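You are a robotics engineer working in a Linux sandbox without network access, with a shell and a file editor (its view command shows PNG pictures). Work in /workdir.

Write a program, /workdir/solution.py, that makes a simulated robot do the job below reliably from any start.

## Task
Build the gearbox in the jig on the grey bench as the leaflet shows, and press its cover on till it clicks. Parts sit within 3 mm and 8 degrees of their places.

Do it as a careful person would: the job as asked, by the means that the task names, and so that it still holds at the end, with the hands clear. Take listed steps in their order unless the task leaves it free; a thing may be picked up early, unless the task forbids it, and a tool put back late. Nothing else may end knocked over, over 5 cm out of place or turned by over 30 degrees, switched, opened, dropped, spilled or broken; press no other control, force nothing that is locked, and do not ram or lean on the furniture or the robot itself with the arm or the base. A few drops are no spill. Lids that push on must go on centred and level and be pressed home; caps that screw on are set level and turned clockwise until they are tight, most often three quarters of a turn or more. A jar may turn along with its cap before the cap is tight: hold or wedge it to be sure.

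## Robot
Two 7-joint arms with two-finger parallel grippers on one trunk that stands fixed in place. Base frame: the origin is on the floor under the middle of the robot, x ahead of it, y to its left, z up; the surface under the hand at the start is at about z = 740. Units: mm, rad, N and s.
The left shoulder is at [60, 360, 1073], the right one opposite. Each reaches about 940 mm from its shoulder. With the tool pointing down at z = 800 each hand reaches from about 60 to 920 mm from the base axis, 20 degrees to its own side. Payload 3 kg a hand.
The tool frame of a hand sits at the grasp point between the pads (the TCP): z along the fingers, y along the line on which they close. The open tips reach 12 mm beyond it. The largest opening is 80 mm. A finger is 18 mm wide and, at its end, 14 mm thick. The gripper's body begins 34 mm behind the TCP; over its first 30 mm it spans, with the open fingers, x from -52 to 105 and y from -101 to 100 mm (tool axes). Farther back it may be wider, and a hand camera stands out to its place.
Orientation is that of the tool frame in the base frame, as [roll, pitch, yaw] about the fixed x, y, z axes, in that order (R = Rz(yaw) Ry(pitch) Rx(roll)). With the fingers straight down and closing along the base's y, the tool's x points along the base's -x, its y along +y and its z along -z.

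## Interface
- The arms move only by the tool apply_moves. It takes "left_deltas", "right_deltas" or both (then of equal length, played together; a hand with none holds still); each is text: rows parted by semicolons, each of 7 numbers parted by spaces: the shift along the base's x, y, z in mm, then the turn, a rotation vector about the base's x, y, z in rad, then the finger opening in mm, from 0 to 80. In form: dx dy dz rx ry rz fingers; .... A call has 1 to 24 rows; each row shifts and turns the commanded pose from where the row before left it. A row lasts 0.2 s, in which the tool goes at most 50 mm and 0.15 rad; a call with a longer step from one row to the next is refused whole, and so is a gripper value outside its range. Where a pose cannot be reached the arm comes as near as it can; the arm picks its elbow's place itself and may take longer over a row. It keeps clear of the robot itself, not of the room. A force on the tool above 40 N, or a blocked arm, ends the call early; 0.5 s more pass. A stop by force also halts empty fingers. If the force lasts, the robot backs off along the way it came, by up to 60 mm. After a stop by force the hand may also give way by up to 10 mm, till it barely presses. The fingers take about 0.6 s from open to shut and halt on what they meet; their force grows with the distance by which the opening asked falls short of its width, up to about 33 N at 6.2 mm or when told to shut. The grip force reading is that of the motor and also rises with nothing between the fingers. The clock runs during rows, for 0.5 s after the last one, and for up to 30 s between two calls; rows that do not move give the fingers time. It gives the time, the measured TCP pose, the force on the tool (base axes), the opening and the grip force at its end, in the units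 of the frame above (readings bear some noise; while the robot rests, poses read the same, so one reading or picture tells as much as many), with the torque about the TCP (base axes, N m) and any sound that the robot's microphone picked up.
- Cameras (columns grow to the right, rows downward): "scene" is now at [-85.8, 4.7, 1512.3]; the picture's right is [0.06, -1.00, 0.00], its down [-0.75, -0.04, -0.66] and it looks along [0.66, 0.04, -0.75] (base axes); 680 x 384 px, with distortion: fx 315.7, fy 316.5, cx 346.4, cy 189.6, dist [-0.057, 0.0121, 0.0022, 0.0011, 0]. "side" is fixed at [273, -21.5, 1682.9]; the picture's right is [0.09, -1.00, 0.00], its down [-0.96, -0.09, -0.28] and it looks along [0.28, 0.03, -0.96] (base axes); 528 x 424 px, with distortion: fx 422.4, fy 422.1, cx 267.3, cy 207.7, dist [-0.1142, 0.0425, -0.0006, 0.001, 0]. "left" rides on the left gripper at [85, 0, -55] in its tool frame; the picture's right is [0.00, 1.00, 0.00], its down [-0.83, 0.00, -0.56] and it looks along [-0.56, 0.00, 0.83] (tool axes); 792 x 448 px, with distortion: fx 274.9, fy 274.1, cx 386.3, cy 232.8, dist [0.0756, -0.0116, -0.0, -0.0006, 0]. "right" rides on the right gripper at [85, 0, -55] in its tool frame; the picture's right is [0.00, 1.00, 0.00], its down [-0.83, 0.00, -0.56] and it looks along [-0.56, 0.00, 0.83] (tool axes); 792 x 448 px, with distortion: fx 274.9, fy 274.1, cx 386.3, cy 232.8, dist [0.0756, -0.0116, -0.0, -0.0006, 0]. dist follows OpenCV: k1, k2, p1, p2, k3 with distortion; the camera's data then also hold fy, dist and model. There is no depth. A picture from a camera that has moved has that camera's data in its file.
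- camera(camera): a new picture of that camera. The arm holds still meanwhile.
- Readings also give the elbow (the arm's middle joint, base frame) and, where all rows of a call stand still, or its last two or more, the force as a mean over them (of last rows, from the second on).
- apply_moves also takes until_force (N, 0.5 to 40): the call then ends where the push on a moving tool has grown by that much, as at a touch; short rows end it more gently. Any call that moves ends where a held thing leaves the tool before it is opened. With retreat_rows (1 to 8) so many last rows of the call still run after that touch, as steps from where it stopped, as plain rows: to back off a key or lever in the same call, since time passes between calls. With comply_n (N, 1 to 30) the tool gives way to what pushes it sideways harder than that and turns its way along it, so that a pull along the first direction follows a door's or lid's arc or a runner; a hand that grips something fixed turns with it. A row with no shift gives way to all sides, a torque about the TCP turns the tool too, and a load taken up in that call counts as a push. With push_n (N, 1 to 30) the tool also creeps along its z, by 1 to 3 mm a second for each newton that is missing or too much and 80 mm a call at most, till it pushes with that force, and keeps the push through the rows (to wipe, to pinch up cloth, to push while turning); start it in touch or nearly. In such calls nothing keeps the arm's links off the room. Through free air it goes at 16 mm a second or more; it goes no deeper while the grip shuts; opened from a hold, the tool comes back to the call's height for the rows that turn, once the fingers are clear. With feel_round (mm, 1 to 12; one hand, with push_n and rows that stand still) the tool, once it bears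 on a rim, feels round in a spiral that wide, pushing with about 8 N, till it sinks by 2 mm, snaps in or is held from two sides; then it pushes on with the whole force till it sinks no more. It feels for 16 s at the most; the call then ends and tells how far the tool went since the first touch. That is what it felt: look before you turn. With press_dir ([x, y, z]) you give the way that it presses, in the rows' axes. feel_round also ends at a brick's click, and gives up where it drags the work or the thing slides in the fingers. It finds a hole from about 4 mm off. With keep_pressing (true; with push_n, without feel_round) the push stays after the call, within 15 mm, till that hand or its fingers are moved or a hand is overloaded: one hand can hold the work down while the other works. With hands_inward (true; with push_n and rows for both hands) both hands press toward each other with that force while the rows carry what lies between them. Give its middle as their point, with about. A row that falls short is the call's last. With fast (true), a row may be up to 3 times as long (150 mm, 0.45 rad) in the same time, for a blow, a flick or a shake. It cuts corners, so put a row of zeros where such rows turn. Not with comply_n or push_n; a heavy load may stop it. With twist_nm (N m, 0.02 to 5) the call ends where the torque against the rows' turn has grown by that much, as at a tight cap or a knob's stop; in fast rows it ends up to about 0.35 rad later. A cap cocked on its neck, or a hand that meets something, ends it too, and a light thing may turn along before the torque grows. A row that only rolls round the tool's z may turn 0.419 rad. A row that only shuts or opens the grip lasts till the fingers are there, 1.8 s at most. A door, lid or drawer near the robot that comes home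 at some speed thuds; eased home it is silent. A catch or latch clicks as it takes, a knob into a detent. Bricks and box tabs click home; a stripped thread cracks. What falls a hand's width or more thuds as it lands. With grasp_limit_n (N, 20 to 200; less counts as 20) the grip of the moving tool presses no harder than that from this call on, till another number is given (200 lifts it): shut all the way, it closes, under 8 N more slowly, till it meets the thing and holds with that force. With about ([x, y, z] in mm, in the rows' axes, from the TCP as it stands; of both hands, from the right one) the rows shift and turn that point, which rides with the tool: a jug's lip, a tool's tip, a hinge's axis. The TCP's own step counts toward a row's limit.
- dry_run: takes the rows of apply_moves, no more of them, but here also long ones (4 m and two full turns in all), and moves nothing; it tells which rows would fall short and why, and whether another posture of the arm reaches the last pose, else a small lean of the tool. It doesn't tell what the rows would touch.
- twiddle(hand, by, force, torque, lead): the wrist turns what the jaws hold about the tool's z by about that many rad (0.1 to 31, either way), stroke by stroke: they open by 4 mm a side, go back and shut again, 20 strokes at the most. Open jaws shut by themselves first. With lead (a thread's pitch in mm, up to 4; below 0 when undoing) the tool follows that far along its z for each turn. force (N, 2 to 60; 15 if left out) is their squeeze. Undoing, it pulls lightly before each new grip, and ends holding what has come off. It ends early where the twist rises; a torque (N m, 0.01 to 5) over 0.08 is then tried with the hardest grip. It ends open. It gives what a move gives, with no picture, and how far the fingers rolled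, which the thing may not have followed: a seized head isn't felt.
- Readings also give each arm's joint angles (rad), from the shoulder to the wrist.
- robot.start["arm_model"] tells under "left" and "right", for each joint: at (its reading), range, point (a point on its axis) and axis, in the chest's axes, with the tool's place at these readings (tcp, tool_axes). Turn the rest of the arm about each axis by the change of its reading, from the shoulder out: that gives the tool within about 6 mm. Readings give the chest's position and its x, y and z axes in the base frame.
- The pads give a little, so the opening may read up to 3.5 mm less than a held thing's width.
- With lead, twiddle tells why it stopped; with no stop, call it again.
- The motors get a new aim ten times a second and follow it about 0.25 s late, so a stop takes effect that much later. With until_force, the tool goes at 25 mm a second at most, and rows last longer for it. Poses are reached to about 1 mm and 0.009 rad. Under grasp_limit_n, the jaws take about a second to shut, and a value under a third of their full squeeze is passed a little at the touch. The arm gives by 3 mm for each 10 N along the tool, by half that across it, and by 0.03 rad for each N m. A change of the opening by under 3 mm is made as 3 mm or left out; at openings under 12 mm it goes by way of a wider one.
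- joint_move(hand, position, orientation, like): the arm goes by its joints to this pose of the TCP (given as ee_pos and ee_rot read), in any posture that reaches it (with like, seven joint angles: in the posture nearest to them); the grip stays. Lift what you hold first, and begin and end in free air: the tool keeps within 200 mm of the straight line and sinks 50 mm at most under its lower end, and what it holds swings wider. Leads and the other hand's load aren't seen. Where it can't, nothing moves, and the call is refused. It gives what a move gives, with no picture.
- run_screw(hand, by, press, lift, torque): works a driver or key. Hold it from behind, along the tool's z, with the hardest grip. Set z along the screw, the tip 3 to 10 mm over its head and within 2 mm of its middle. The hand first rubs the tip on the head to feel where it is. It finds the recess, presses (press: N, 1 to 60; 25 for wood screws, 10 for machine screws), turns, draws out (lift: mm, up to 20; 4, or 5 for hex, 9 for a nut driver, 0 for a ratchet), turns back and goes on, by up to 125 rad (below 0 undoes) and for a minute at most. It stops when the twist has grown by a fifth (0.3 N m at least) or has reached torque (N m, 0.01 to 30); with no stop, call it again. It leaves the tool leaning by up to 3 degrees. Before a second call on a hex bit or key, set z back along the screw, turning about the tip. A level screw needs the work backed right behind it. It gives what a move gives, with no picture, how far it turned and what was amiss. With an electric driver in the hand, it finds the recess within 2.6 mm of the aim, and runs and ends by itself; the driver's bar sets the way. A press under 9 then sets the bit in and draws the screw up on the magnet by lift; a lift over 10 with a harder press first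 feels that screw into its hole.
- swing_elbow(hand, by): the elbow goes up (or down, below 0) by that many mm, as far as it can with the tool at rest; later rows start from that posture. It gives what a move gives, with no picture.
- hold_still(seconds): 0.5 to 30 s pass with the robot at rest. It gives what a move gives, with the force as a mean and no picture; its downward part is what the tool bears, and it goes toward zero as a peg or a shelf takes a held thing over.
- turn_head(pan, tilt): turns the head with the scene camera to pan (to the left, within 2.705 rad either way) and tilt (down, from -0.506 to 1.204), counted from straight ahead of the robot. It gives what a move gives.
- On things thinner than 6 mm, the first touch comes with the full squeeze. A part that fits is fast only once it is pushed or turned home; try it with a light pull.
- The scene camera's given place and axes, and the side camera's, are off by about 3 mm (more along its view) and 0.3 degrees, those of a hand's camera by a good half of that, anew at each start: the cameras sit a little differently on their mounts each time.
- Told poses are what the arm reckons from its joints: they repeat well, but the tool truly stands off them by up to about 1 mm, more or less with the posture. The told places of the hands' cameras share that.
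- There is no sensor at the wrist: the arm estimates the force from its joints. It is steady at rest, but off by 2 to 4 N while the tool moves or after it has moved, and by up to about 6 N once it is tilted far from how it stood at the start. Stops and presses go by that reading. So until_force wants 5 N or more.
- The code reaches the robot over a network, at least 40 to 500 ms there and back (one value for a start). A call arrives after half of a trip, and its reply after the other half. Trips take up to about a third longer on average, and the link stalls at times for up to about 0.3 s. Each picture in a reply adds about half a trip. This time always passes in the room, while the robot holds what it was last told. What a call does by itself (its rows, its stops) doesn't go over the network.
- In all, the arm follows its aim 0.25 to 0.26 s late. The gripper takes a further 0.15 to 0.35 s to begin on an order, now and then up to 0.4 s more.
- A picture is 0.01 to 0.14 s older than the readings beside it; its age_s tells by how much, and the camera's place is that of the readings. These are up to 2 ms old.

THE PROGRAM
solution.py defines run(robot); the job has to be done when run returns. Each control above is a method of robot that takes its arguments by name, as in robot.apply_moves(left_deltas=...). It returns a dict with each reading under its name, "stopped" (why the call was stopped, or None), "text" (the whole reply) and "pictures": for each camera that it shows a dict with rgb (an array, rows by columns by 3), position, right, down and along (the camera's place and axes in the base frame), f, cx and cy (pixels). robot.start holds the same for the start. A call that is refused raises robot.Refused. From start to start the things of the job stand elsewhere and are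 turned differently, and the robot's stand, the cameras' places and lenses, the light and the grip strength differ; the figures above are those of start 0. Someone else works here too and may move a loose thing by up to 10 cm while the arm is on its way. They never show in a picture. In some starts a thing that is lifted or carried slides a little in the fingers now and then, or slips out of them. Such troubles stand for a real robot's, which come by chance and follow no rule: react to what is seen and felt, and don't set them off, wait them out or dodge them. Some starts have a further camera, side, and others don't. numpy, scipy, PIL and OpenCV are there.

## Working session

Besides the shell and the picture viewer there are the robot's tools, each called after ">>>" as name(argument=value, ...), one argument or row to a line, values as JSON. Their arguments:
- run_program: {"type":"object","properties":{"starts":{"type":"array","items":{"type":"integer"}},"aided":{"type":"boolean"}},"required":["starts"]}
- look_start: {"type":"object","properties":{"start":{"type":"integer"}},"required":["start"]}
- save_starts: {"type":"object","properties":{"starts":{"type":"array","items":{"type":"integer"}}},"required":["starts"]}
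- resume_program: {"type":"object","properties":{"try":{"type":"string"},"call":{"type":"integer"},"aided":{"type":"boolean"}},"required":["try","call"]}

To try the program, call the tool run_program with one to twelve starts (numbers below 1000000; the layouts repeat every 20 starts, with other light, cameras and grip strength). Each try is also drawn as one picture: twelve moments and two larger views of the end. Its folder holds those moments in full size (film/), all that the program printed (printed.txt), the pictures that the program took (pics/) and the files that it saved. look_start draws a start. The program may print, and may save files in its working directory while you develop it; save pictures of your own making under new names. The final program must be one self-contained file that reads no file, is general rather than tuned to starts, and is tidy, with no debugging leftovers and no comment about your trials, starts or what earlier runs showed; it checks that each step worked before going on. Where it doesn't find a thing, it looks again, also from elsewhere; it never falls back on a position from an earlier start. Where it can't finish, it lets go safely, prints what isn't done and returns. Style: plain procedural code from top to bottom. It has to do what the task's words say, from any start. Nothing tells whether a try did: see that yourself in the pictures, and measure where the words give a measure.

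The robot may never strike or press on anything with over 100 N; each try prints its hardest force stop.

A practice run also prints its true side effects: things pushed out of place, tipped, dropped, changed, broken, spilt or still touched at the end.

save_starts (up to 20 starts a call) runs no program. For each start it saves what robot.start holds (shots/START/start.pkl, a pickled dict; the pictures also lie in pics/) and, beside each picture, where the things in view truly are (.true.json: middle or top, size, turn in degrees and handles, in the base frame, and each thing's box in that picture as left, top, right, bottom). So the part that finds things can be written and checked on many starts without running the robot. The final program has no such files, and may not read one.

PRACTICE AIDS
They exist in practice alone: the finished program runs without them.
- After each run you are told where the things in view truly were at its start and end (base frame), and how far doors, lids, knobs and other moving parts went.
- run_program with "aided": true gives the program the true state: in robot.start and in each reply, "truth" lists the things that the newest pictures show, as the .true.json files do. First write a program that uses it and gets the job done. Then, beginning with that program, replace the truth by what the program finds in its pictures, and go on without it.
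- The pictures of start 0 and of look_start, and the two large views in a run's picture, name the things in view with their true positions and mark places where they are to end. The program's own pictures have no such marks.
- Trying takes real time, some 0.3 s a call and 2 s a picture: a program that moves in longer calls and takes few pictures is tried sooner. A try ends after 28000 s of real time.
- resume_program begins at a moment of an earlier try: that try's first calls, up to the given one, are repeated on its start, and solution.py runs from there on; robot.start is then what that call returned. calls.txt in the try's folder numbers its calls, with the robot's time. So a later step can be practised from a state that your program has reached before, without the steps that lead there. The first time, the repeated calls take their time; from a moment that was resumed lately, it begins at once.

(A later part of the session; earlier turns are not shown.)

```bash
cd /workdir; cat dev/find.py
```

```text
# ---------------------------------------------------------------- finding things

# Lowest and highest brightness, red over green, blue over green and saturation, counted against the bench's grey.
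COLOUR_RANGES = {"blue": ((0.2, 0, 1.3, 0), (2, 0.9, 99, 1)), "green": ((0.2, 0, 0, 0), (2, 0.72, 0.85, 1)),
                 "yellow": ((0.3, 1.1, 0, 0), (2, 1.55, 0.5, 1)), "orange": ((0.3, 1.7, 0, 0), (2, 99, 0.8, 1)),
                 "white": ((1.25, 0.9, 0.9, 0), (9, 1.1, 1.1, 1)), "black": ((0, 0.8, 0.8, 0), (0.52, 1.2, 1.25, 1)),
                 "any": ((0.2, 0, 0, 0.35), (2, 99, 99, 1))}

# The ways in which each part may lie, as turns about its x and y.
POSTURES = {"motor": [(0, 0), (0, -90), (0, 22), (0, -22), (45, 0), (-45, 0), (90, 0)],
            "crown gear": [(20.5, 0), (0, 0), (-58, 0)],
            "spur gear": [(0, 0), (-18.5, 0), (38, 0)],
            "cam gear": [(0, 0), (-11, 0), (65, 0)],
            "plunger": [(0, 0), (84, 0), (-84, 0), (117, 0), (-117, 0), (180, 0)],
            "lever": [(0, 25), (0, 0), (0, 50), (55, 15), (-55, 15), (90, 0), (-90, 0), (180, -15)],
            "cover": [(0, 0), (30, 0), (-30, 0)]}

WORK_MIDDLE, WORK_REACH = np.array([580, 0]), np.array([310, 450])


def colour_marks(view, colour, known):
    """2 on pixels of this colour, 0 on those that the fingers or known things of this colour cover, else 1."""
    light = view["rgb"] / np.median(view["rgb"], axis=(0, 1)) + 1e-3
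    traits = np.dstack([light.mean(axis=2), light[..., 0] / light[..., 1], light[..., 2] / light[..., 1],
                        np.ptp(light, axis=2) / light.max(axis=2)])
    marks = 1 + cv2.inRange(traits, *COLOUR_RANGES[colour]) // 255
    for piece in view["blockers"] + [piece for piece in known if colour in (piece["colour"], "any")]:
        ring = cv2.convexHull(project(view, piece["corners"]).round().astype(np.int32))
        cv2.fillConvexPoly(marks, ring, 0)
        cv2.polylines(marks, [ring], True, 0, 5)
    return marks


def blobs(colour, views, middle, reach, step, known):
    """Clouds of points just above the bench that have this colour in most views that show them."""
    lines = [np.arange(-half, half, step) + centre for centre, half in zip(middle, reach)]
    grid = np.stack(np.meshgrid(*lines, np.arange(BENCH + 2, RIM + 6, 3), indexing="ij"), -1).astype(np.float32)
    flat = grid.reshape(len(grid), -1, 3)
    seen, votes = np.zeros((2, *flat.shape[:2]), np.uint8)
    for view in views:
        marks = cv2.dilate(colour_marks(view, colour, known), np.ones((3, 3), np.uint8))
        found = cv2.remap(marks, project(view, flat).astype(np.float32), None, cv2.INTER_NEAREST)
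        seen += found > 0
        votes += found > 1
    labels, _ = ndimage.label(((votes >= 2) & (votes >= 0.7 * seen)).reshape(grid.shape[:3]), np.ones((3, 3, 3)))
    return [grid[box][labels[box] == index + 1].astype(float) for index, box in enumerate(ndimage.find_objects(labels))]


def long_axis(cloud):
    return np.linalg.eigh(np.cov(cloud[:, :2].T, bias=True))[1][:, -1]


def best_views(views, point, count):
    """The nearest views that show the point."""
    eyes = [view["camera"][:3, 3] for view in views]
    showing = [(np.linalg.norm(point - eye), index) for index, (view, eye) in enumerate(zip(views, eyes))
               if in_picture(view, project(view, point), 15) and first_hits(view["blockers"], eye, [point - eye])[0] < 0]
    return [views[index] for _, index in sorted(showing)[:count]]


def find_leaflets(head_view, views):
    """The frames of the two leaflets: where a bright sheet of their size best stands out from the bench."""
    rim = [(0, y, 5) for y in np.linspace(-195, 195, 14)] + [(x, y, 5 + 2 * x) for y in (-210, 210) for x in (10, 20, 30)]
    inward = np.array([(2.7, 0, 5.4)] * 14 + [(0, 6, 0)] * 3 + [(0, -6, 0)] * 3)
    feet = np.stack(np.meshgrid(np.arange(600, 1050, 5), np.arange(-950, 700, 8), [BENCH]), -1).reshape(-1, 1, 3)
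    yaws, scores = np.arange(-24, 25, 2), []
    for yaw in yaws:
        inner, outer = (sample(colour_map(head_view, "paper"), project(head_view, feet + carry(turn("z", yaw), rim + step)))
                        for step in (inward, -inward))
        scores.append(np.clip(inner - outer, -10, 25).mean(axis=1) * (outer.min(axis=1) > 0))
    scores, frames = np.array(scores), []
    for _ in range(2):
        which, where = np.unravel_index(np.argmax(scores), scores.shape)
        guess = shift(*feet[where, 0]) @ turn("z", yaws[which])
        if scores.max() > 10:
            frames.append(fit(LEAFLET, guess, [head_view] + views, (10, 10, 0.1, 0.1, 0.1, 3), (5, 3, 2), spacing=8)[0])
        scores[:, np.abs(feet[:, 0, 1] - guess[1, 3]) < 400] = 0
    return frames


def find_bench_edge(head_view):
    """The x of the bench's front edge: the first place, coming from the jig, where the picture turns dark."""
    xs = np.arange(470, 100, -2)
    grid = np.stack(np.meshgrid(xs, np.arange(-150, 151, 10), [BENCH]), -1)[:, :, 0]
    light = np.median(sample(colour_map(head_view, "white"), project(head_view, grid)), axis=0)
    return xs[np.argmax(np.r_[light[:-1] < 0.7 * np.median(light[:20]), True])]


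def find_kit(views):
    """The frame of the jig with its holders, and how well it fits."""
    results = [(None, 0.0)]
    for cloud in blobs("orange", views, WORK_MIDDLE, WORK_REACH, 3, []):
        middle, along = cloud.mean(axis=0), long_axis(cloud)
        lengths = (cloud[:, :2] - middle[:2]) @ along
        if 90 < np.ptp(lengths) < 150:
            for way in (along, -along):
                guess = shift(*middle[:2] + along * (lengths.min() + lengths.max()) / 2, RIM) @ turn("z", heading(way))
                results.append(fit(KIT + HOUSING, guess, views, (9, 9, 0.1, 0.1, 0.1, 5), (10, 8, 5, 3, 2), spacing=5))
    return max(results, key=lambda result: result[1])


def find_clutter(views, known):
    """Upright prisms round the other colourful things on the bench."""
    clouds = [cloud for cloud in blobs("any", views, WORK_MIDDLE, WORK_REACH + 100, 4, known)
              if len(cloud) > 50 and np.median(distances(cloud, known)) > 20]
    return [solid("", np.vstack([cloud * [1, 1, 0] + [x, y, z] for x, y in product((-2, 2), repeat=2)
                                 for z in (BENCH, BENCH + 38)])) for cloud in clouds]


def shows_tabs(view, frame):
    """Whether the motor's two brass tabs stand out from its blue cap on the top side of this frame."""
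    grid = np.stack(np.meshgrid([-14.2, -13.5, -12.8], np.arange(-5.5, 5.6, 0.5), [7.6]), -1)[:, :, 0]
    red, _, blue = sample(view["rgb"].astype(np.float32), project(view, carry(frame, grid))).T
    brass = (red - blue) / (red + blue + 1)
    return np.max(np.minimum(brass[:, :6].max(axis=1), brass[:, -6:].max(axis=1)) - brass[:, 9:14].mean(axis=1)) > 0.2


def completed(name, frame, views):
    """Settles the turn that a part's outline doesn't tell.

    A gear's x is set level, so is the y of the round plunger on its flat bottom, and the motor's z goes by its tabs.
    """
    if "gear" in name:
        return frame @ spin([0, np.arctan2(frame[2, 0], frame[2, 2]), 0])
    if name == "plunger" and frame[2, 2] > 0.88:
        return frame @ spin([-np.arctan2(frame[2, 1], frame[2, 2]), 0, 0])
    if name == "motor":
        sights = unit(np.array([view["camera"][:3, 3] - frame[:3, 3] for view in views]))
        facing = max(frame, frame @ turn("x", 180), key=lambda side: np.max(sights @ side[:3, 2]))
        return facing if any(shows_tabs(view, facing) for view in views) else facing @ turn("x", 180)
    return frame


def possible(model, frame, around):
    """Whether a part could lie like this, without being sunk into the bench or into other things."""
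    sunk = distances(carry(frame, corners_of(model)), around) < -1.5
    return lowest(model, frame) > BENCH - 4 and sunk.mean() < 0.1


def lies_flat(name, middle, around):
    """The motor, whose grey outline tells little on the bench, can only rest on a flat face where nothing props it up."""
    return name == "motor" and distances(middle, around) > 17


def pose_in(name, cloud, views, around):
    """The part's pose that best explains a cloud of its colour, and how well it does."""
    model = MODELS[name]
    coloured = corners_of([piece for piece in model if piece["colour"] == model[0]["colour"]])
    centre, middle = ((points.min(axis=0) + points.max(axis=0)) / 2 for points in (coloured, cloud))
    views = best_views(views, middle, 3)
    if len(views) < 2:
        return None, 0.0
    wide = 4 * views[0]["f"] / np.linalg.norm(middle - views[0]["camera"][:3, 3])
    tilt = 0.3 if lies_flat(name, middle, around) else 8
    rough = []
    for roll, pitch in POSTURES[name][:2 if tilt < 1 else None]:
        for yaw in heading(long_axis(cloud)) + np.arange(0, 360, 180 if name == "cover" else 30):
            guess = shift(*middle) @ turn("z", yaw) @ turn("y", pitch) @ turn("x", roll) @ shift(*-centre)
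            height = lowest(model, guess) - BENCH
            for sink in (0, height) if 2 < abs(height) < 12 else (0,):
                rough.append(fit(model, shift(z=-sink) @ guess, views, (5, 5, 5, tilt, tilt, 20),
                                 (wide, wide, wide / 2, 3), around, 1.5))
    rough.sort(key=lambda result: -result[1])
    results = [fit(model, frame, views, (3, 3, 3, tilt, tilt, 10), (4, 3, 2, 2), around) for frame, _ in rough[:5]]
    results = [(completed(name, frame, views), share) for frame, share in results if possible(model, frame, around)]
    return max(results + [(None, 0.0)], key=lambda result: result[1])


def find_part(name, views, middle, reach, known):
    """The poses, best first, at which the views may show the part within reach of middle, each with how well it fits."""
    model = MODELS[name]
    size = np.ptp(corners_of(model), axis=0).max()
    step = 1.0 if max(reach) < 100 else 2.0
    results = []
    for cloud in blobs(model[0]["colour"], views, middle, reach, step, known):
        extent = np.ptp(cloud[:, :2], axis=0).max()
        if len(cloud) * step ** 2 > 60 and size / 4 < extent < 1.2 * size + 16:
            results.append(pose_in(name, cloud, views, known))
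    return sorted((result for result in results if result[1] > 0), key=lambda result: -result[1])
```

```bash
cd /workdir; cat dev/task.py
```

```text
# ---------------------------------------------------------------- knowing where things are

SURVEYS = ((560, 0), (630, 45), (440, -30))


def middle_of(name, frame):
    corners = corners_of(MODELS[name])
    return carry(frame, (corners.min(axis=0) + corners.max(axis=0)) / 2)


def yaw_of(frame):
    """The turn of a tool pose about the upright, as upright() counts it."""
    return heading(frame[:3, 1]) - 90


def housing_yaw(hand):
    """The turn at which the hand works along the housing."""
    along = heading(state["housing"][:3, 0])
    return min(along, along + 180, key=lambda yaw: abs(wrist_angle(hand, upright(*state["housing"][:3, 3], yaw))))


def candidates(name, views):
    """The poses at which a survey may show the part, best first, leaving out what is known to be something else."""
    others = state["leaflets"] + [piece for piece in known_things(name) if piece["colour"] not in ("tan", "black")]
    found = find_part(name, views, WORK_MIDDLE, WORK_REACH, known_things(name))
    return [frame for frame, share in found
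            if share > 0.3 and distances(middle_of(name, frame), others) > 2 and frame[0, 3] > state["edge"]]


def get_ready():
    """Calibrates the hands' cameras and finds the leaflets, the jig and the parts."""
    for hand, side in (("left", 1), ("right", -1)):
        go(hand, upright(400, side * 420, 1000))
    for hand, side in (("left", 1), ("right", -1)):
        for y in (420, 340, 480):
            if go(hand, upright(400, side * y, 850)) and calibrate(hand) > 0.4:
                break
        park(hand)
    head_view = look_from_head(-0.15, 0.8)
    state["edge"] = find_bench_edge(head_view)
    for x, offset in SURVEYS:
        views = survey(x, offset)
        state["leaflets"] = [piece for frame in find_leaflets(head_view, views) for piece in placed(LEAFLET, frame @ shift(-3))]
        housing, share = find_kit(views)
        if share > 0.2:
            break
    else:
        return False
    state.update(jig=housing, housing=housing)
    for name in reversed(MODELS):
        for frame in candidates(name, views)[:1]:
            state["parts"][name] = frame
    state["clutter"] = find_clutter(views, obstacles())
    return True


def in_housing(name):
    return name in state["parts"] and distances(
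        middle_of(name, state["parts"][name]), placed(HOUSING, state["housing"])) < 12


def fit_housing(hand, views):
    """Notes where this hand sees the open housing. The parts in it keep their places in it."""
    before = state["housing"]
    around = placed(JIG, before) + [piece for name, frame in state["parts"].items() for piece in placed(MODELS[name], frame)]
    frame, share = fit(HOUSING, before, views, (3, 3, 3, 0.05, 0.05, 1), around=around, spacing=1)
    if share < 0.4 or np.any(np.abs(difference(state["jig"], frame)[:3]) > (6, 6, 3)):
        return False
    for name in list(filter(in_housing, MODELS)):
        state["parts"][name] = frame @ inverse(before) @ state["parts"][name]
    state.update(housing=frame, measured_by=hand)
    return True


def measure_housing(name, hand):
    """Measures the housing, which has some play in the jig, with the hand that is to put the part into it."""
    if state["measured_by"] != hand:
        views = look_round(hand, (state["housing"] @ SEATS[name])[:3, 3], housing_yaw(hand))
        if len(views) > 1:
            fit_housing(hand, views)


def look_at(name, hand, yaw):
    """Looks closely where the part is thought to be. Notes its pose, or forgets it if the part isn't there."""
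    model = MODELS[name]
    for _ in range(3):
        views = look_round(hand, middle_of(name, state["parts"][name]), yaw)
        if len(views) < 2:
            break
        if in_housing(name) and not in_housing("cover"):
            fit_housing(hand, views)
        guess, known = state["parts"][name], known_things(name)
        spot = middle_of(name, guess)
        tilt = 0.3 if lies_flat(name, spot, known) else 4
        frame = fit(model, guess, views, (3, 3, 3, 2 * tilt, 2 * tilt, 8), (6, 4, 2.5), known)[0]
        frame, share = fit(model, frame, views, (2, 2, 2, tilt, tilt, 4), (3, 2, 2), known, 0.4)
        found = [(completed(name, frame, views), share + 0.05)]
        if share < 0.8:
            reach = np.ptp(corners_of(model), axis=0).max() / 2 + 40
            found += find_part(name, views, spot[:2], (reach, reach), known)
        frame, share = max(found, key=lambda result: result[1] - np.linalg.norm(middle_of(name, result[0]) - spot) / 400)
        note(name, hand, views, found, guess)
        if share < (0.42 if name == "motor" else 0.52):
            break
        state["parts"][name] = frame
        state["clutter"] = [piece for piece in state["clutter"] if distances(middle_of(name, frame), [piece]) > 0]
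        if np.linalg.norm(middle_of(name, frame) - spot) < 15:
            return True
    del state["parts"][name]
    return False


def nearer_hand(frame):
    return "left" if frame[1, 3] > 0 else "right"


def search(name):
    """Looks for the part all over the bench."""
    for x, offset in SURVEYS:
        for frame in candidates(name, survey(x, offset))[:3]:
            state["parts"][name] = frame
            if look_at(name, nearer_hand(frame), 0):
                return True
    return False


def seated(name):
    """Whether the part was last seen, or put, well within the tolerance of its seat."""
    error = difference(state["housing"] @ SEATS[name], state["parts"][name])
    turned = np.degrees(np.linalg.norm(error[3:]))
    return np.linalg.norm(error[:3]) < (3 if name == "cover" else 2) and turned < 5.5


# ---------------------------------------------------------------- handling the parts

def reachable_plan(name, preferred):
    for _ in range(8):
        plan = choose(name, preferred, not (name == "cover" and in_housing(name)))
        if plan is None:
            break
        use(plan["hand"])
        short = [plan[key] for key in ("take", "put") if not in_reach(plan["hand"], plan[key])]
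        if not short:
            return plan
        state["doubts"] += [(plan["hand"], frame, np.inf) for frame in short]
    return None


def in_hand(name, hand, held):
    """How far the part is seen from where it should be before the hand (mm), and how well it is seen."""
    frame = tool(hand) @ held
    view, known = look(hand), known_things(name)
    seen, share = fit(MODELS[name], frame, [view], (1.5, 0.3, 1.5, 2, 3, 1), around=known, spacing=0.4)
    note_hand(name, hand, view, frame, seen, share)
    if len(outline(MODELS[name], frame, view, known, 1)[0]) < TELLING_OUTLINE:
        return 0.0, 1.0
    sight = unit(middle_of(name, frame) - view["camera"][:3, 3])
    return np.linalg.norm(np.cross(middle_of(name, seen) - middle_of(name, frame), sight)), share


def take(name, plan):
    """Grips and lifts the part. Returns its frame in the tool's axes, or None if the hand is empty."""
    hand, (width, wide) = plan["hand"], plan["gaps"]
    hover = plan["take"] @ shift(z=-16)
    grip(hand, wide)
    if not travel(hand, hover):
        return None
    off, share = in_hand(name, hand, inverse(tool(hand)) @ state["parts"][name])
    if share < 0.2 or off > 2:
        return None
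    if not (go(hand, plan["take"], until_force=10) and settle(hand, np.eye(4), plan["take"], (0.4, 0.4, 0.3))):
        go(hand, hover, pace=8)
        return None
    grip(hand, max(0.0, width - (4 if name in ("motor", "cover") else 3)))
    miss = difference(plan["take"], tool(hand))
    held = shift(-miss[0], 0, -miss[2]) @ inverse(plan["held"])
    in_hand(name, hand, held)
    if holding(hand, width):
        go(hand, shift(z=18) @ tool(hand), pace=6)
    if holding(hand, width):
        return held
    let_go(hand, wide)
    return None


def let_go(hand, gap):
    grip(hand, gap)
    go(hand, shift(z=18) @ tool(hand), pace=8)


def put(name, plan, held):
    """Carries the part to its place, lowers it and lets go. Where the way is barred, it goes back to where it lay."""
    hand, (width, wide) = plan["hand"], plan["gaps"]
    goal = plan["put"] @ inverse(plan["held"])
    lowered = goal @ inverse(held)
    if travel(hand, shift(z=12) @ lowered, name):
        in_hand(name, hand, held)
        if go(hand, lowered, until_force=8) and plan["seats"]:
            settle(hand, held, goal, (0.25, 0.4, 0.5) if name == "motor" else (0.4, 0.25, 0.5))
            if name == "cover":
                go(hand, shift(z=-6) @ tool(hand), until_force=5)
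    elif holding(hand, width) and travel(hand, shift(z=12) @ plan["take"], name):
        go(hand, plan["take"], until_force=5)
    frame = tool(hand) @ held
    if plan["seats"] and np.linalg.norm(frame[:3, 3] - goal[:3, 3]) < 8:
        frame = state["housing"] @ SEATS[name]
    state["parts"][name] = shift(z=min(0.0, RIM - frame[2, 3])) @ frame
    let_go(hand, wide)


def nudge(name):
    """Pushes a part that can't be gripped toward the open. Returns whether there was a way to try."""
    stroke = choose_nudge(name)
    if stroke is None:
        return False
    hand, start, end = stroke
    state["doubts"].append((hand, start, 5))
    use(hand)
    grip(hand, 0)
    if travel(hand, shift(z=15) @ start) and go(hand, start, until_force=6):
        go(hand, end, until_force=6)
        state["parts"][name] = shift(*(tool(hand) - start)[:3, 3] / 2) @ state["parts"][name]
    go(hand, shift(z=20) @ tool(hand), pace=8)
    return True


def bring(name, done):
    """Moves the part toward its seat, by way of a free spot where need be, till a close look finds that done."""
    hand = state["hand"]
    for _ in range(14):
        if name not in state["parts"] and not search(name):
            return False
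        plan = None if done(name) else reachable_plan(name, hand)
        if plan:
            hand = plan["hand"]
            if plan["seats"] and not in_housing(name):
                measure_housing(name, hand)
        elif not in_housing(name):
            hand = nearer_hand(state["parts"][name])
        if not look_at(name, hand, yaw_of(plan["take"]) if plan else housing_yaw(hand)):
            continue
        if done(name):
            state["measured_by"] = None
            return True
        plan = reachable_plan(name, hand)
        note_plan(name, plan)
        if plan is None:
            if nudge(name):
                continue
            return False
        if plan["hand"] == hand and (state["measured_by"] == hand or not plan["seats"]):
            state["doubts"].append((hand, plan["take"], 1.5))
            held = take(name, plan)
            if held is not None:
                put(name, plan, held)
        hand = plan["hand"]
    return False


def clicked():
    return "snap" in state["sounds"] or "click" in state["sounds"]


def press_cover():
    """Presses the middle of the cover with the shut fingers. Returns whether it was heard to snap home."""
    hand = state["hand"]
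    above = upright(*carry(state["parts"]["cover"], (-3, 0, TIP + 16)), housing_yaw(hand))
    grip(hand, 0)
    if not travel(hand, above):
        return False
    state["sounds"] = ""
    go(hand, shift(z=-12) @ above, until_force=5)
    note_press(hand, 5)
    for force in (15, 25, 30):
        if not clicked():
            play(hand, [[0] * 7] * 6, push_n=force)
            note_press(hand, force)
    go(hand, shift(z=20) @ above)
    return clicked()


def build():
    """Does the job. Returns what is left undone, if anything."""
    if not get_ready():
        return "the jig was not found"
    inner = [name for name in MODELS if name != "cover"]
    for names in (inner + list(MODELS), MODELS, MODELS):
        for name in names:
            if not bring(name, seated):
                return "the %s is not in its place" % name
        if press_cover():
            return None
        if not bring("cover", lambda name: not in_housing(name)):
            break
    return "the cover has not clicked"


def run(robot):
    state.clear()
    state.update(robot=robot, readings=robot.start, gap={"left": 80.0, "right": 80.0}, mount={}, parts={}, leaflets=[],
                 edge=100, clutter=[], doubts=[], measured_by=None, hand="left", sounds="", random=np.random.default_rng(0))
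    state["aim"] = {hand: tool(hand) for hand in SHOULDERS}
    try:
        undone = build()
    except robot.Refused as refusal:
        undone = "the robot refused a move (%s)" % refusal
    for hand in SHOULDERS:
        if state["readings"][hand + "_finger_force"] > 5 and opening(hand) > 0.5:
            go(hand, shift(z=BENCH - tool(hand)[2, 3]) @ tool(hand), until_force=5)
            let_go(hand, min(80.0, opening(hand) + 8))
        park(hand)
    print("Not finished: " + undone + "." if undone else "The gearbox is built and its cover has clicked.")
```

```bash
cd /workdir; cat dev/plan.py
```

```text
# ---------------------------------------------------------------- room for the hand

state = {}


SHOULDERS = {"left": np.array([60.0, 360.0, 1073.0]), "right": np.array([60.0, -360.0, 1073.0])}

# Boxes round the gripper's body, its camera and the wrist in the tool's axes, each with the distance that it is to keep.
BODY = [((-31, 31), (-70, 70), (-105, -34), 5), ((-22, 22), (-101, 101), (-105, -34), 5),
        ((-53, -28), (-18, 18), (-78, -42), 5), ((31, 110), (-22, 22), (-80, -45), 5),
        ((-50, 50), (-50, 50), (-270, -105), 8)]


@lru_cache
def hand_boxes(narrow, wide):
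    """Middles, half sizes and margins of the hand's boxes, the fingers' first, as they sweep between two openings."""
    finger = [((-9.2, 9.2), (narrow / 2, wide / 2 + 14), (-6, TIP), 0),
              ((-11, 11), (narrow / 2 + 4, wide / 2 + 28), (-34, -6), 1.5)]
    boxes = [(xs, side * np.array(ys), zs, margin) for xs, ys, zs, margin in finger for side in (1, -1)] + BODY
    spans = np.array([box[:3] for box in boxes], float)
    return spans.mean(axis=2), np.ptp(spans, axis=2) / 2, np.array([box[3] for box in boxes])


def bottoms(frame, gaps):
    """How low each of the hand's boxes reaches, with its margin."""
    middles, halves, margins = hand_boxes(*gaps)
    return carry(frame, middles)[:, 2] - halves @ np.abs(frame[2, :3]) - margins


def room(frame, gaps, pieces):
    """How many mm (5 at most) the hand has to spare at this pose, with the fingers anywhere between two openings."""
    middles, halves, margins = hand_boxes(*gaps)
    least, bottom = 5.0, bottoms(frame, gaps).min()
    for piece in [bench_from(state["edge"])] + pieces:
        if least > -3 and piece["corners"][:, 2].max() + least > bottom:
            corners, normals = (piece["corners"] - frame[:3, 3]) @ frame[:3, :3], piece["planes"][:, :3] @ frame[:3, :3]
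            if np.min(gaps_along(np.eye(3), corners, middles, halves) - margins) < least:
                axes = np.vstack([np.eye(3), normals, *np.cross(np.eye(3)[:, None], normals)])
                axes = unit(axes[np.linalg.norm(axes, axis=1) > 0.01])
                least = min(least, np.min(gaps_along(axes, corners, middles, halves) - margins))
    return least


def gaps_along(axes, corners, middles, halves):
    """For each box, the widest gap between it and the corners along any of the axes."""
    spans, centres, radii = corners @ axes.T, middles @ axes.T, halves @ np.abs(axes).T
    return (np.maximum(spans.min(axis=0) - centres, centres - spans.max(axis=0)) - radii).max(axis=1)


@lru_cache
def bench_from(edge):
    return block("", (edge, 2000), (-2000, 2000), (0, BENCH))


def bearing(hand, frame):
    return heading(frame[:3, 3] - SHOULDERS[hand])


def wrist_angle(hand, frame):
    """How far the wrist is turned from the middle of its range at this pose, in degrees."""
    return (heading(frame[:3, 1]) - 90 - bearing(hand, frame) + 45 * np.sign(SHOULDERS[hand][1]) + 180) % 360 - 180


def strain(hand, frame):
    """0 for an easy pose, 1 where the arm's reach or the wrist's range ends."""
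    x, y, z = carry(inverse(frame), SHOULDERS[hand])
    stretch = np.hypot(np.hypot(x, y) - 88, z + 207)
    return max(0.0, (stretch - 640) / 70, (abs(wrist_angle(hand, frame)) - 110) / 42)


def known_things(without=None):
    """The kit, the housing's walls and the parts where they were last seen."""
    pieces = placed(KIT + WALLS, state["housing"]) if "housing" in state else []
    for name, frame in state["parts"].items():
        if name != without:
            pieces += placed(MODELS[name], frame)
    return pieces


def obstacles(without=None):
    housing = placed(HOUSING, state["housing"]) if "housing" in state else []
    return state["leaflets"] + state["clutter"] + housing + known_things(without)


# ---------------------------------------------------------------- choosing a grip

def either_way(*angles):
    return [0] + [sign * angle for angle in angles for sign in (1, -1)]


def grips(sites, width, tips, pitches=(0,), rolls=(0,), spins=(0,), slants=(0,), seats=False, cost=0):
    """A family of grips on a part, as frames of the tool in the part's axes.

    The fingers close along a site's y, and tips is where their ends lie from it. Pitches and rolls lean the tool on
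    the part for good. Spins about a gear's axle, and slants, which the pads square as they close, lean it only while
    it takes the part. Only the grips that hold the part true to its axes are used to seat it.
    """
    found = []
    for site, tip, pitch, roll, twirl, slant, flip in product(sites, tips, pitches, rolls, spins, slants, (0, 180)):
        base = site @ turn("y", pitch) @ turn("x", roll)
        tail = shift(*tip) @ shift(z=TIP) @ turn("z", flip) @ DOWN
        lean = abs(pitch) / 12 * seats + abs(roll) / 6 + abs(twirl) / 24 + abs(slant) / 4
        found.append({"take": base @ turn("y", twirl) @ turn("x", slant) @ tail, "held": base @ tail, "seats": seats,
                      "width": width, "cost": cost + lean})
    return found


def gear_grips(middle, thickness, offset, heights, wheel, diameter):
    """Pinches on a gear's faces at these heights over its axle, and grips across its wheel."""
    pinches = [grips([shift(y=middle)], thickness, [(offset, 0, height)], spins=either_way(12, 24),
                     slants=either_way(7, 14, 20), seats=True, cost=cost) for height, cost in zip(heights, (0, 4))]
    across = [shift(y=wheel) @ ENDWISE]
    return (sum(pinches, []) + grips(across, diameter, [(-2, 0, -1.7)], seats=True, cost=3)
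            + grips(across, diameter, [(0, 0, -2)], ANY_PITCH, cost=2))


ENDWISE = turn("z", 90)
ANY_PITCH = range(-180, 180, 6)
END_TIPS = [(0, 0, -2), (6, 0, -1.5), (-6, 0, -1.5)]
GRIPS = {
    "motor": grips([shift(-2)], 20, [(0, 0, -2)], either_way(6), seats=True)
    + grips([shift(-2), shift(3), shift(-7)], 20, [(0, 0, -2), (0, 0, -0.7)], either_way(6, 12), seats=True, cost=2)
    + grips([shift(-2), shift(3), shift(-7)], 20, [(0, 0, -2), (0, 0, -0.7)], either_way(12, 24), either_way(12, 20))
    + grips([shift(-2), shift(3), shift(-7)], 20, [(0, 0, -2), (0, 0, -0.7)], ANY_PITCH, cost=3)
    + grips([shift(0.5) @ ENDWISE], 31, [(0, 0, -3.5), (6, 0, -2), (-6, 0, -2)], range(-180, 180, 12), cost=8)
    + grips([shift(0.5) @ ENDWISE], 31, [(0, 0, -3.5)], either_way(12, 24), cost=6),
    "crown gear": gear_grips(5.1, 2.2, 2, (3.6, 4.6), 5.1, 13.8),
    "spur gear": gear_grips(-3.55, 2.3, 4.5, (2.7, 3.2), -3.55, 9.8),
    "cam gear": gear_grips(-1.5, 12.2, 2, (1.8,), -6.35, 11.7),
    "plunger": grips([shift(2)], 7.5, [(0, 0, -0.5)], either_way(6, 12, 24), slants=either_way(10), seats=True)
    + grips([ENDWISE], 30, END_TIPS + [(x, 0, -0.3) for x in either_way(3, 6)], ANY_PITCH, cost=2),
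    "lever": grips([shift(2)], 6.4, [(0, 0, 0)], either_way(6, 12, 24), slants=either_way(10), seats=True)
    + grips([shift(5) @ ENDWISE], 27.1, END_TIPS, ANY_PITCH, cost=2)
    + sum((grips([shift(18.6, 0, 7.9) @ turn("y", -25) @ turn("z", skew) @ shift(-14.3) @ ENDWISE for skew in either_way(3, 6)],
                 28.6, [(side * (9.2 - depth), 0, -depth) for side in (1, -1)], range(-150, 151, 3), cost=26 - 14 * depth)
           for depth in (0.3, 0.8, 1.3)), [])
    + grips([shift(-2, 0, -2.9) @ turn("x", side) for side in (90, -90)], 13, [(0, 0, -2), (5, 0, -2), (-5, 0, -2)],
            either_way(6, 12, 24), cost=2),
    "cover": grips([shift(-3, 0, 1.5), shift(-20, 0, 1.5)], 24, [(0, 0, 0), (0, 0, 2)], either_way(6),
                   slants=either_way(6, 12), seats=True)
    + grips([shift(-18.85, 7.7, 5) @ ENDWISE], 72.1, [(11.4, 0, -3.5)], range(-45, 1, 9), cost=4)
    + grips([shift(-18.85, -7.7, 5) @ ENDWISE], 72.1, [(-11.4, 0, -3.5)], range(0, 46, 9), cost=4),
}
# How far above its seat each part is let go at the least and at the most, in mm.
DROPS = {"motor": (5, 8), "crown gear": (4, 6), "spur gear": (4, 6), "cam gear": (4, 7.5), "plunger": (6, 9),
         "lever": (3, 6.5), "cover": (3, 5)}


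def tightness(spare):
    """The cost of having only so many mm to spare."""
    return 2 * max(0.0, 2 - spare) + 6 * max(0.0, 1 - spare) if spare > 0.1 else np.inf


def way_to_take(frame, width, pieces):
    """The cost of coming to this pose with the fingers well open or only just open, and their openings shut and open."""
    ways = []
    for play in (3.5, 6):
        gaps = width, width + play
        spare = room(frame, gaps, pieces)
        if spare < 0.1:
            return min(ways + [(np.inf, gaps)])
        ways.append((6 - play + tightness(min(spare, room(frame @ shift(z=-12), gaps, pieces))), gaps))
    return min(ways)


def hand_cost(hand, frame):
    """The cost of the arm's strain at this pose, and of the failures that it has had there."""
    load = strain(hand, frame)
    doubt = sum(cost for other, pose, cost in state["doubts"]
                if other == hand and np.all(np.abs(frame - pose)[:3] < [0.15, 0.15, 0.15, 8]))
    return 10 * load ** 2 + doubt if load < 1 else np.inf


def free_spots(name):
    """Two places with room all round for the part and the fingers: one near the jig, one by the bench's front edge."""
    size, pieces, spots = np.ptp(corners_of(MODELS[name]), axis=0).max(), obstacles(name), []
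    for xs in (np.arange(state["edge"] + 130, 620, 10), [state["edge"] + 65]):
        grid = np.stack(np.meshgrid(xs, np.arange(-250, 251, 10), [BENCH + 2]), -1).reshape(-1, 3)
        clear = np.minimum(distances(grid, pieces), size / 2 + 70)
        spots.append(grid[np.argmax(clear - 0.05 * np.linalg.norm(grid - state["housing"][:3, 3], axis=1)), :2])
    return spots


TIPPY = ("motor", "plunger", "lever")
HALFWAY = 50


@lru_cache
def rests(name):
    """The poses in which the part may be let go over the bench, each with its cost.

    A part that lies upside down is turned over by way of a costly halfway pose.
    """
    rolls = either_way(4, 8, 16, 24)
    ways = [(roll, 0, abs(roll) / 2) for roll in rolls]
    if name == "lever":
        ways = [(roll, 25, abs(roll) / 2) for roll in either_way(3, 6)]
    if name in ("lever", "plunger"):
        ways += [(side + roll, 0, HALFWAY + abs(roll) / 2) for side in (90, -90) for roll in rolls]
    if name == "motor":
        ways += [(0, -lean, lean / 2) for lean in (12, 24, 36)]
        ways += [(0, -90 - lean, HALFWAY + abs(lean) / 2) for lean in either_way(5, 10, 15)]
    frames = [(turn("y", pitch) @ turn("x", roll), cost) for roll, pitch, cost in ways]
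    return [(shift(z=BENCH + 0.5 - lowest(MODELS[name], frame)) @ frame, cost) for frame, cost in frames]


def way_to_lay(name, hand, hold, spots, budget):
    """The cost of the best pose of the tool from which the part comes to lie free and well turned, and that pose.

    At the spot by the bench's edge only the fingers are over the bench, so the hand can lean further.
    """
    pieces, best = obstacles(name), (budget, None)
    seat_yaw = heading((state["housing"] @ SEATS[name])[:3, 0])
    for (spot, boxes, extra), (rest, cost) in product(zip(spots, (None, 4), (0, 8)), rests(name)):
        fall = max(0.0, BENCH + 0.5 - bottoms(rest @ hold["held"], hold["gaps"])[:boxes].min())
        for yaw in either_way(30, 60, 90, 120, 150) + [180]:
            total = cost + extra + fall + abs(yaw) / 45
            if fall > (4.5 if name in TIPPY and cost < HALFWAY else 12) or total >= best[0]:
                break
            frame = shift(*spot, fall) @ turn("z", seat_yaw + yaw) @ rest @ hold["held"]
            total += hand_cost(hand, frame)
            wrist_clear = frame[2, 2] < -0.64 or carry(frame, (0, 0, -120))[0] < state["edge"]
            if total < best[0] and wrist_clear and room(frame, hold["gaps"], pieces) > 0.4:
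                best = total, frame
    return best


def way_to_seat(name, hand, hold):
    """The cost of the lowest pose of the tool from which the part can drop into its seat, and that pose."""
    pieces, (least, most) = obstacles(name), DROPS[name]
    for drop in np.arange(least, most + 0.1, 0.5):
        frame = state["housing"] @ shift(z=drop) @ SEATS[name] @ hold["held"]
        if hand_cost(hand, frame) < np.inf and room(frame, hold["gaps"], pieces) > 0.5:
            return hand_cost(hand, frame) + drop - least, frame
    return np.inf, None


def surroundings(name):
    """The obstacles round the part. A gear in the rack tells best where the rack's posts are."""
    errors = state["parts"][name][:3, 3] - carry(state["housing"], RACK_SLOTS)
    error = errors[np.argmin(np.linalg.norm(errors, axis=1))]
    return placed(obstacles(name), shift(*error * (np.linalg.norm(error) < 3)))


def choose(name, preferred, may_seat):
    """The best plan for bringing the part to its seat, or else to a free spot from which that can be done."""
    frame, pieces, spots = state["parts"][name], surroundings(name), free_spots(name)
    best = {"cost": np.inf}
    for seats, hold in product((True, False) if may_seat else (False,), sorted(GRIPS[name], key=lambda hold: hold["cost"])):
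        take = frame @ hold["take"]
        cost = hold["cost"] + (0 if seats else 15) + 4 * (1 + take[2, 2])
        if cost >= best["cost"] or take[2, 2] > -0.6 or (seats and not hold["seats"]):
            continue
        extra, gaps = way_to_take(take, hold["width"], pieces)
        cost, hold = cost + extra, dict(hold, gaps=gaps)
        for hand in SHOULDERS:
            so_far = cost + hand_cost(hand, take) + (hand != preferred)
            if so_far < best["cost"]:
                rest, put = (way_to_seat(name, hand, hold) if seats
                             else way_to_lay(name, hand, hold, spots, best["cost"] - so_far))
                if put is not None and so_far + rest < best["cost"]:
                    best = dict(hold, cost=so_far + rest, hand=hand, take=take, put=put, seats=seats)
    return best if best["cost"] < np.inf else None


def choose_nudge(name):
    """The hand, and the start and end of the stroke of its shut fingers, that best push the part into the open."""
    points, pieces, best = carry(state["parts"][name], corners_of(MODELS[name])), obstacles(name), (np.inf, None)
    top = points[:, 2].max()
    for course, depth in product(range(0, 360, 15), (2, 3.5, 5.5)):
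        way = turn("z", course)[:3, 0]
        clear = [np.min(distances(points + far * way, pieces)) for far in (3, 10, 25)]
        caught = points[points[:, 2] > top - depth]
        behind = np.min((caught - caught.mean(axis=0)) @ way) - 11.5
        for hand, flip, aside in product(SHOULDERS, (0, 180), (0, 9, -9)) if min(clear) > -1.5 else ():
            start, end = (shift(*caught.mean(axis=0)[:2], top - depth + TIP) @ turn("z", course)
                          @ shift(behind + far, aside) @ turn("z", flip) @ DOWN for far in (0, 28))
            cost = hand_cost(hand, start) - min(clear[-1], 20) / 2 - 2 * depth + abs(aside) / 5
            if cost < best[0] and min(room(start + share * (end - start), (0, 0), pieces) for share in (0, 0.5, 1)) > 0.6:
                best = cost, (hand, start, end)
    return best[1]
```

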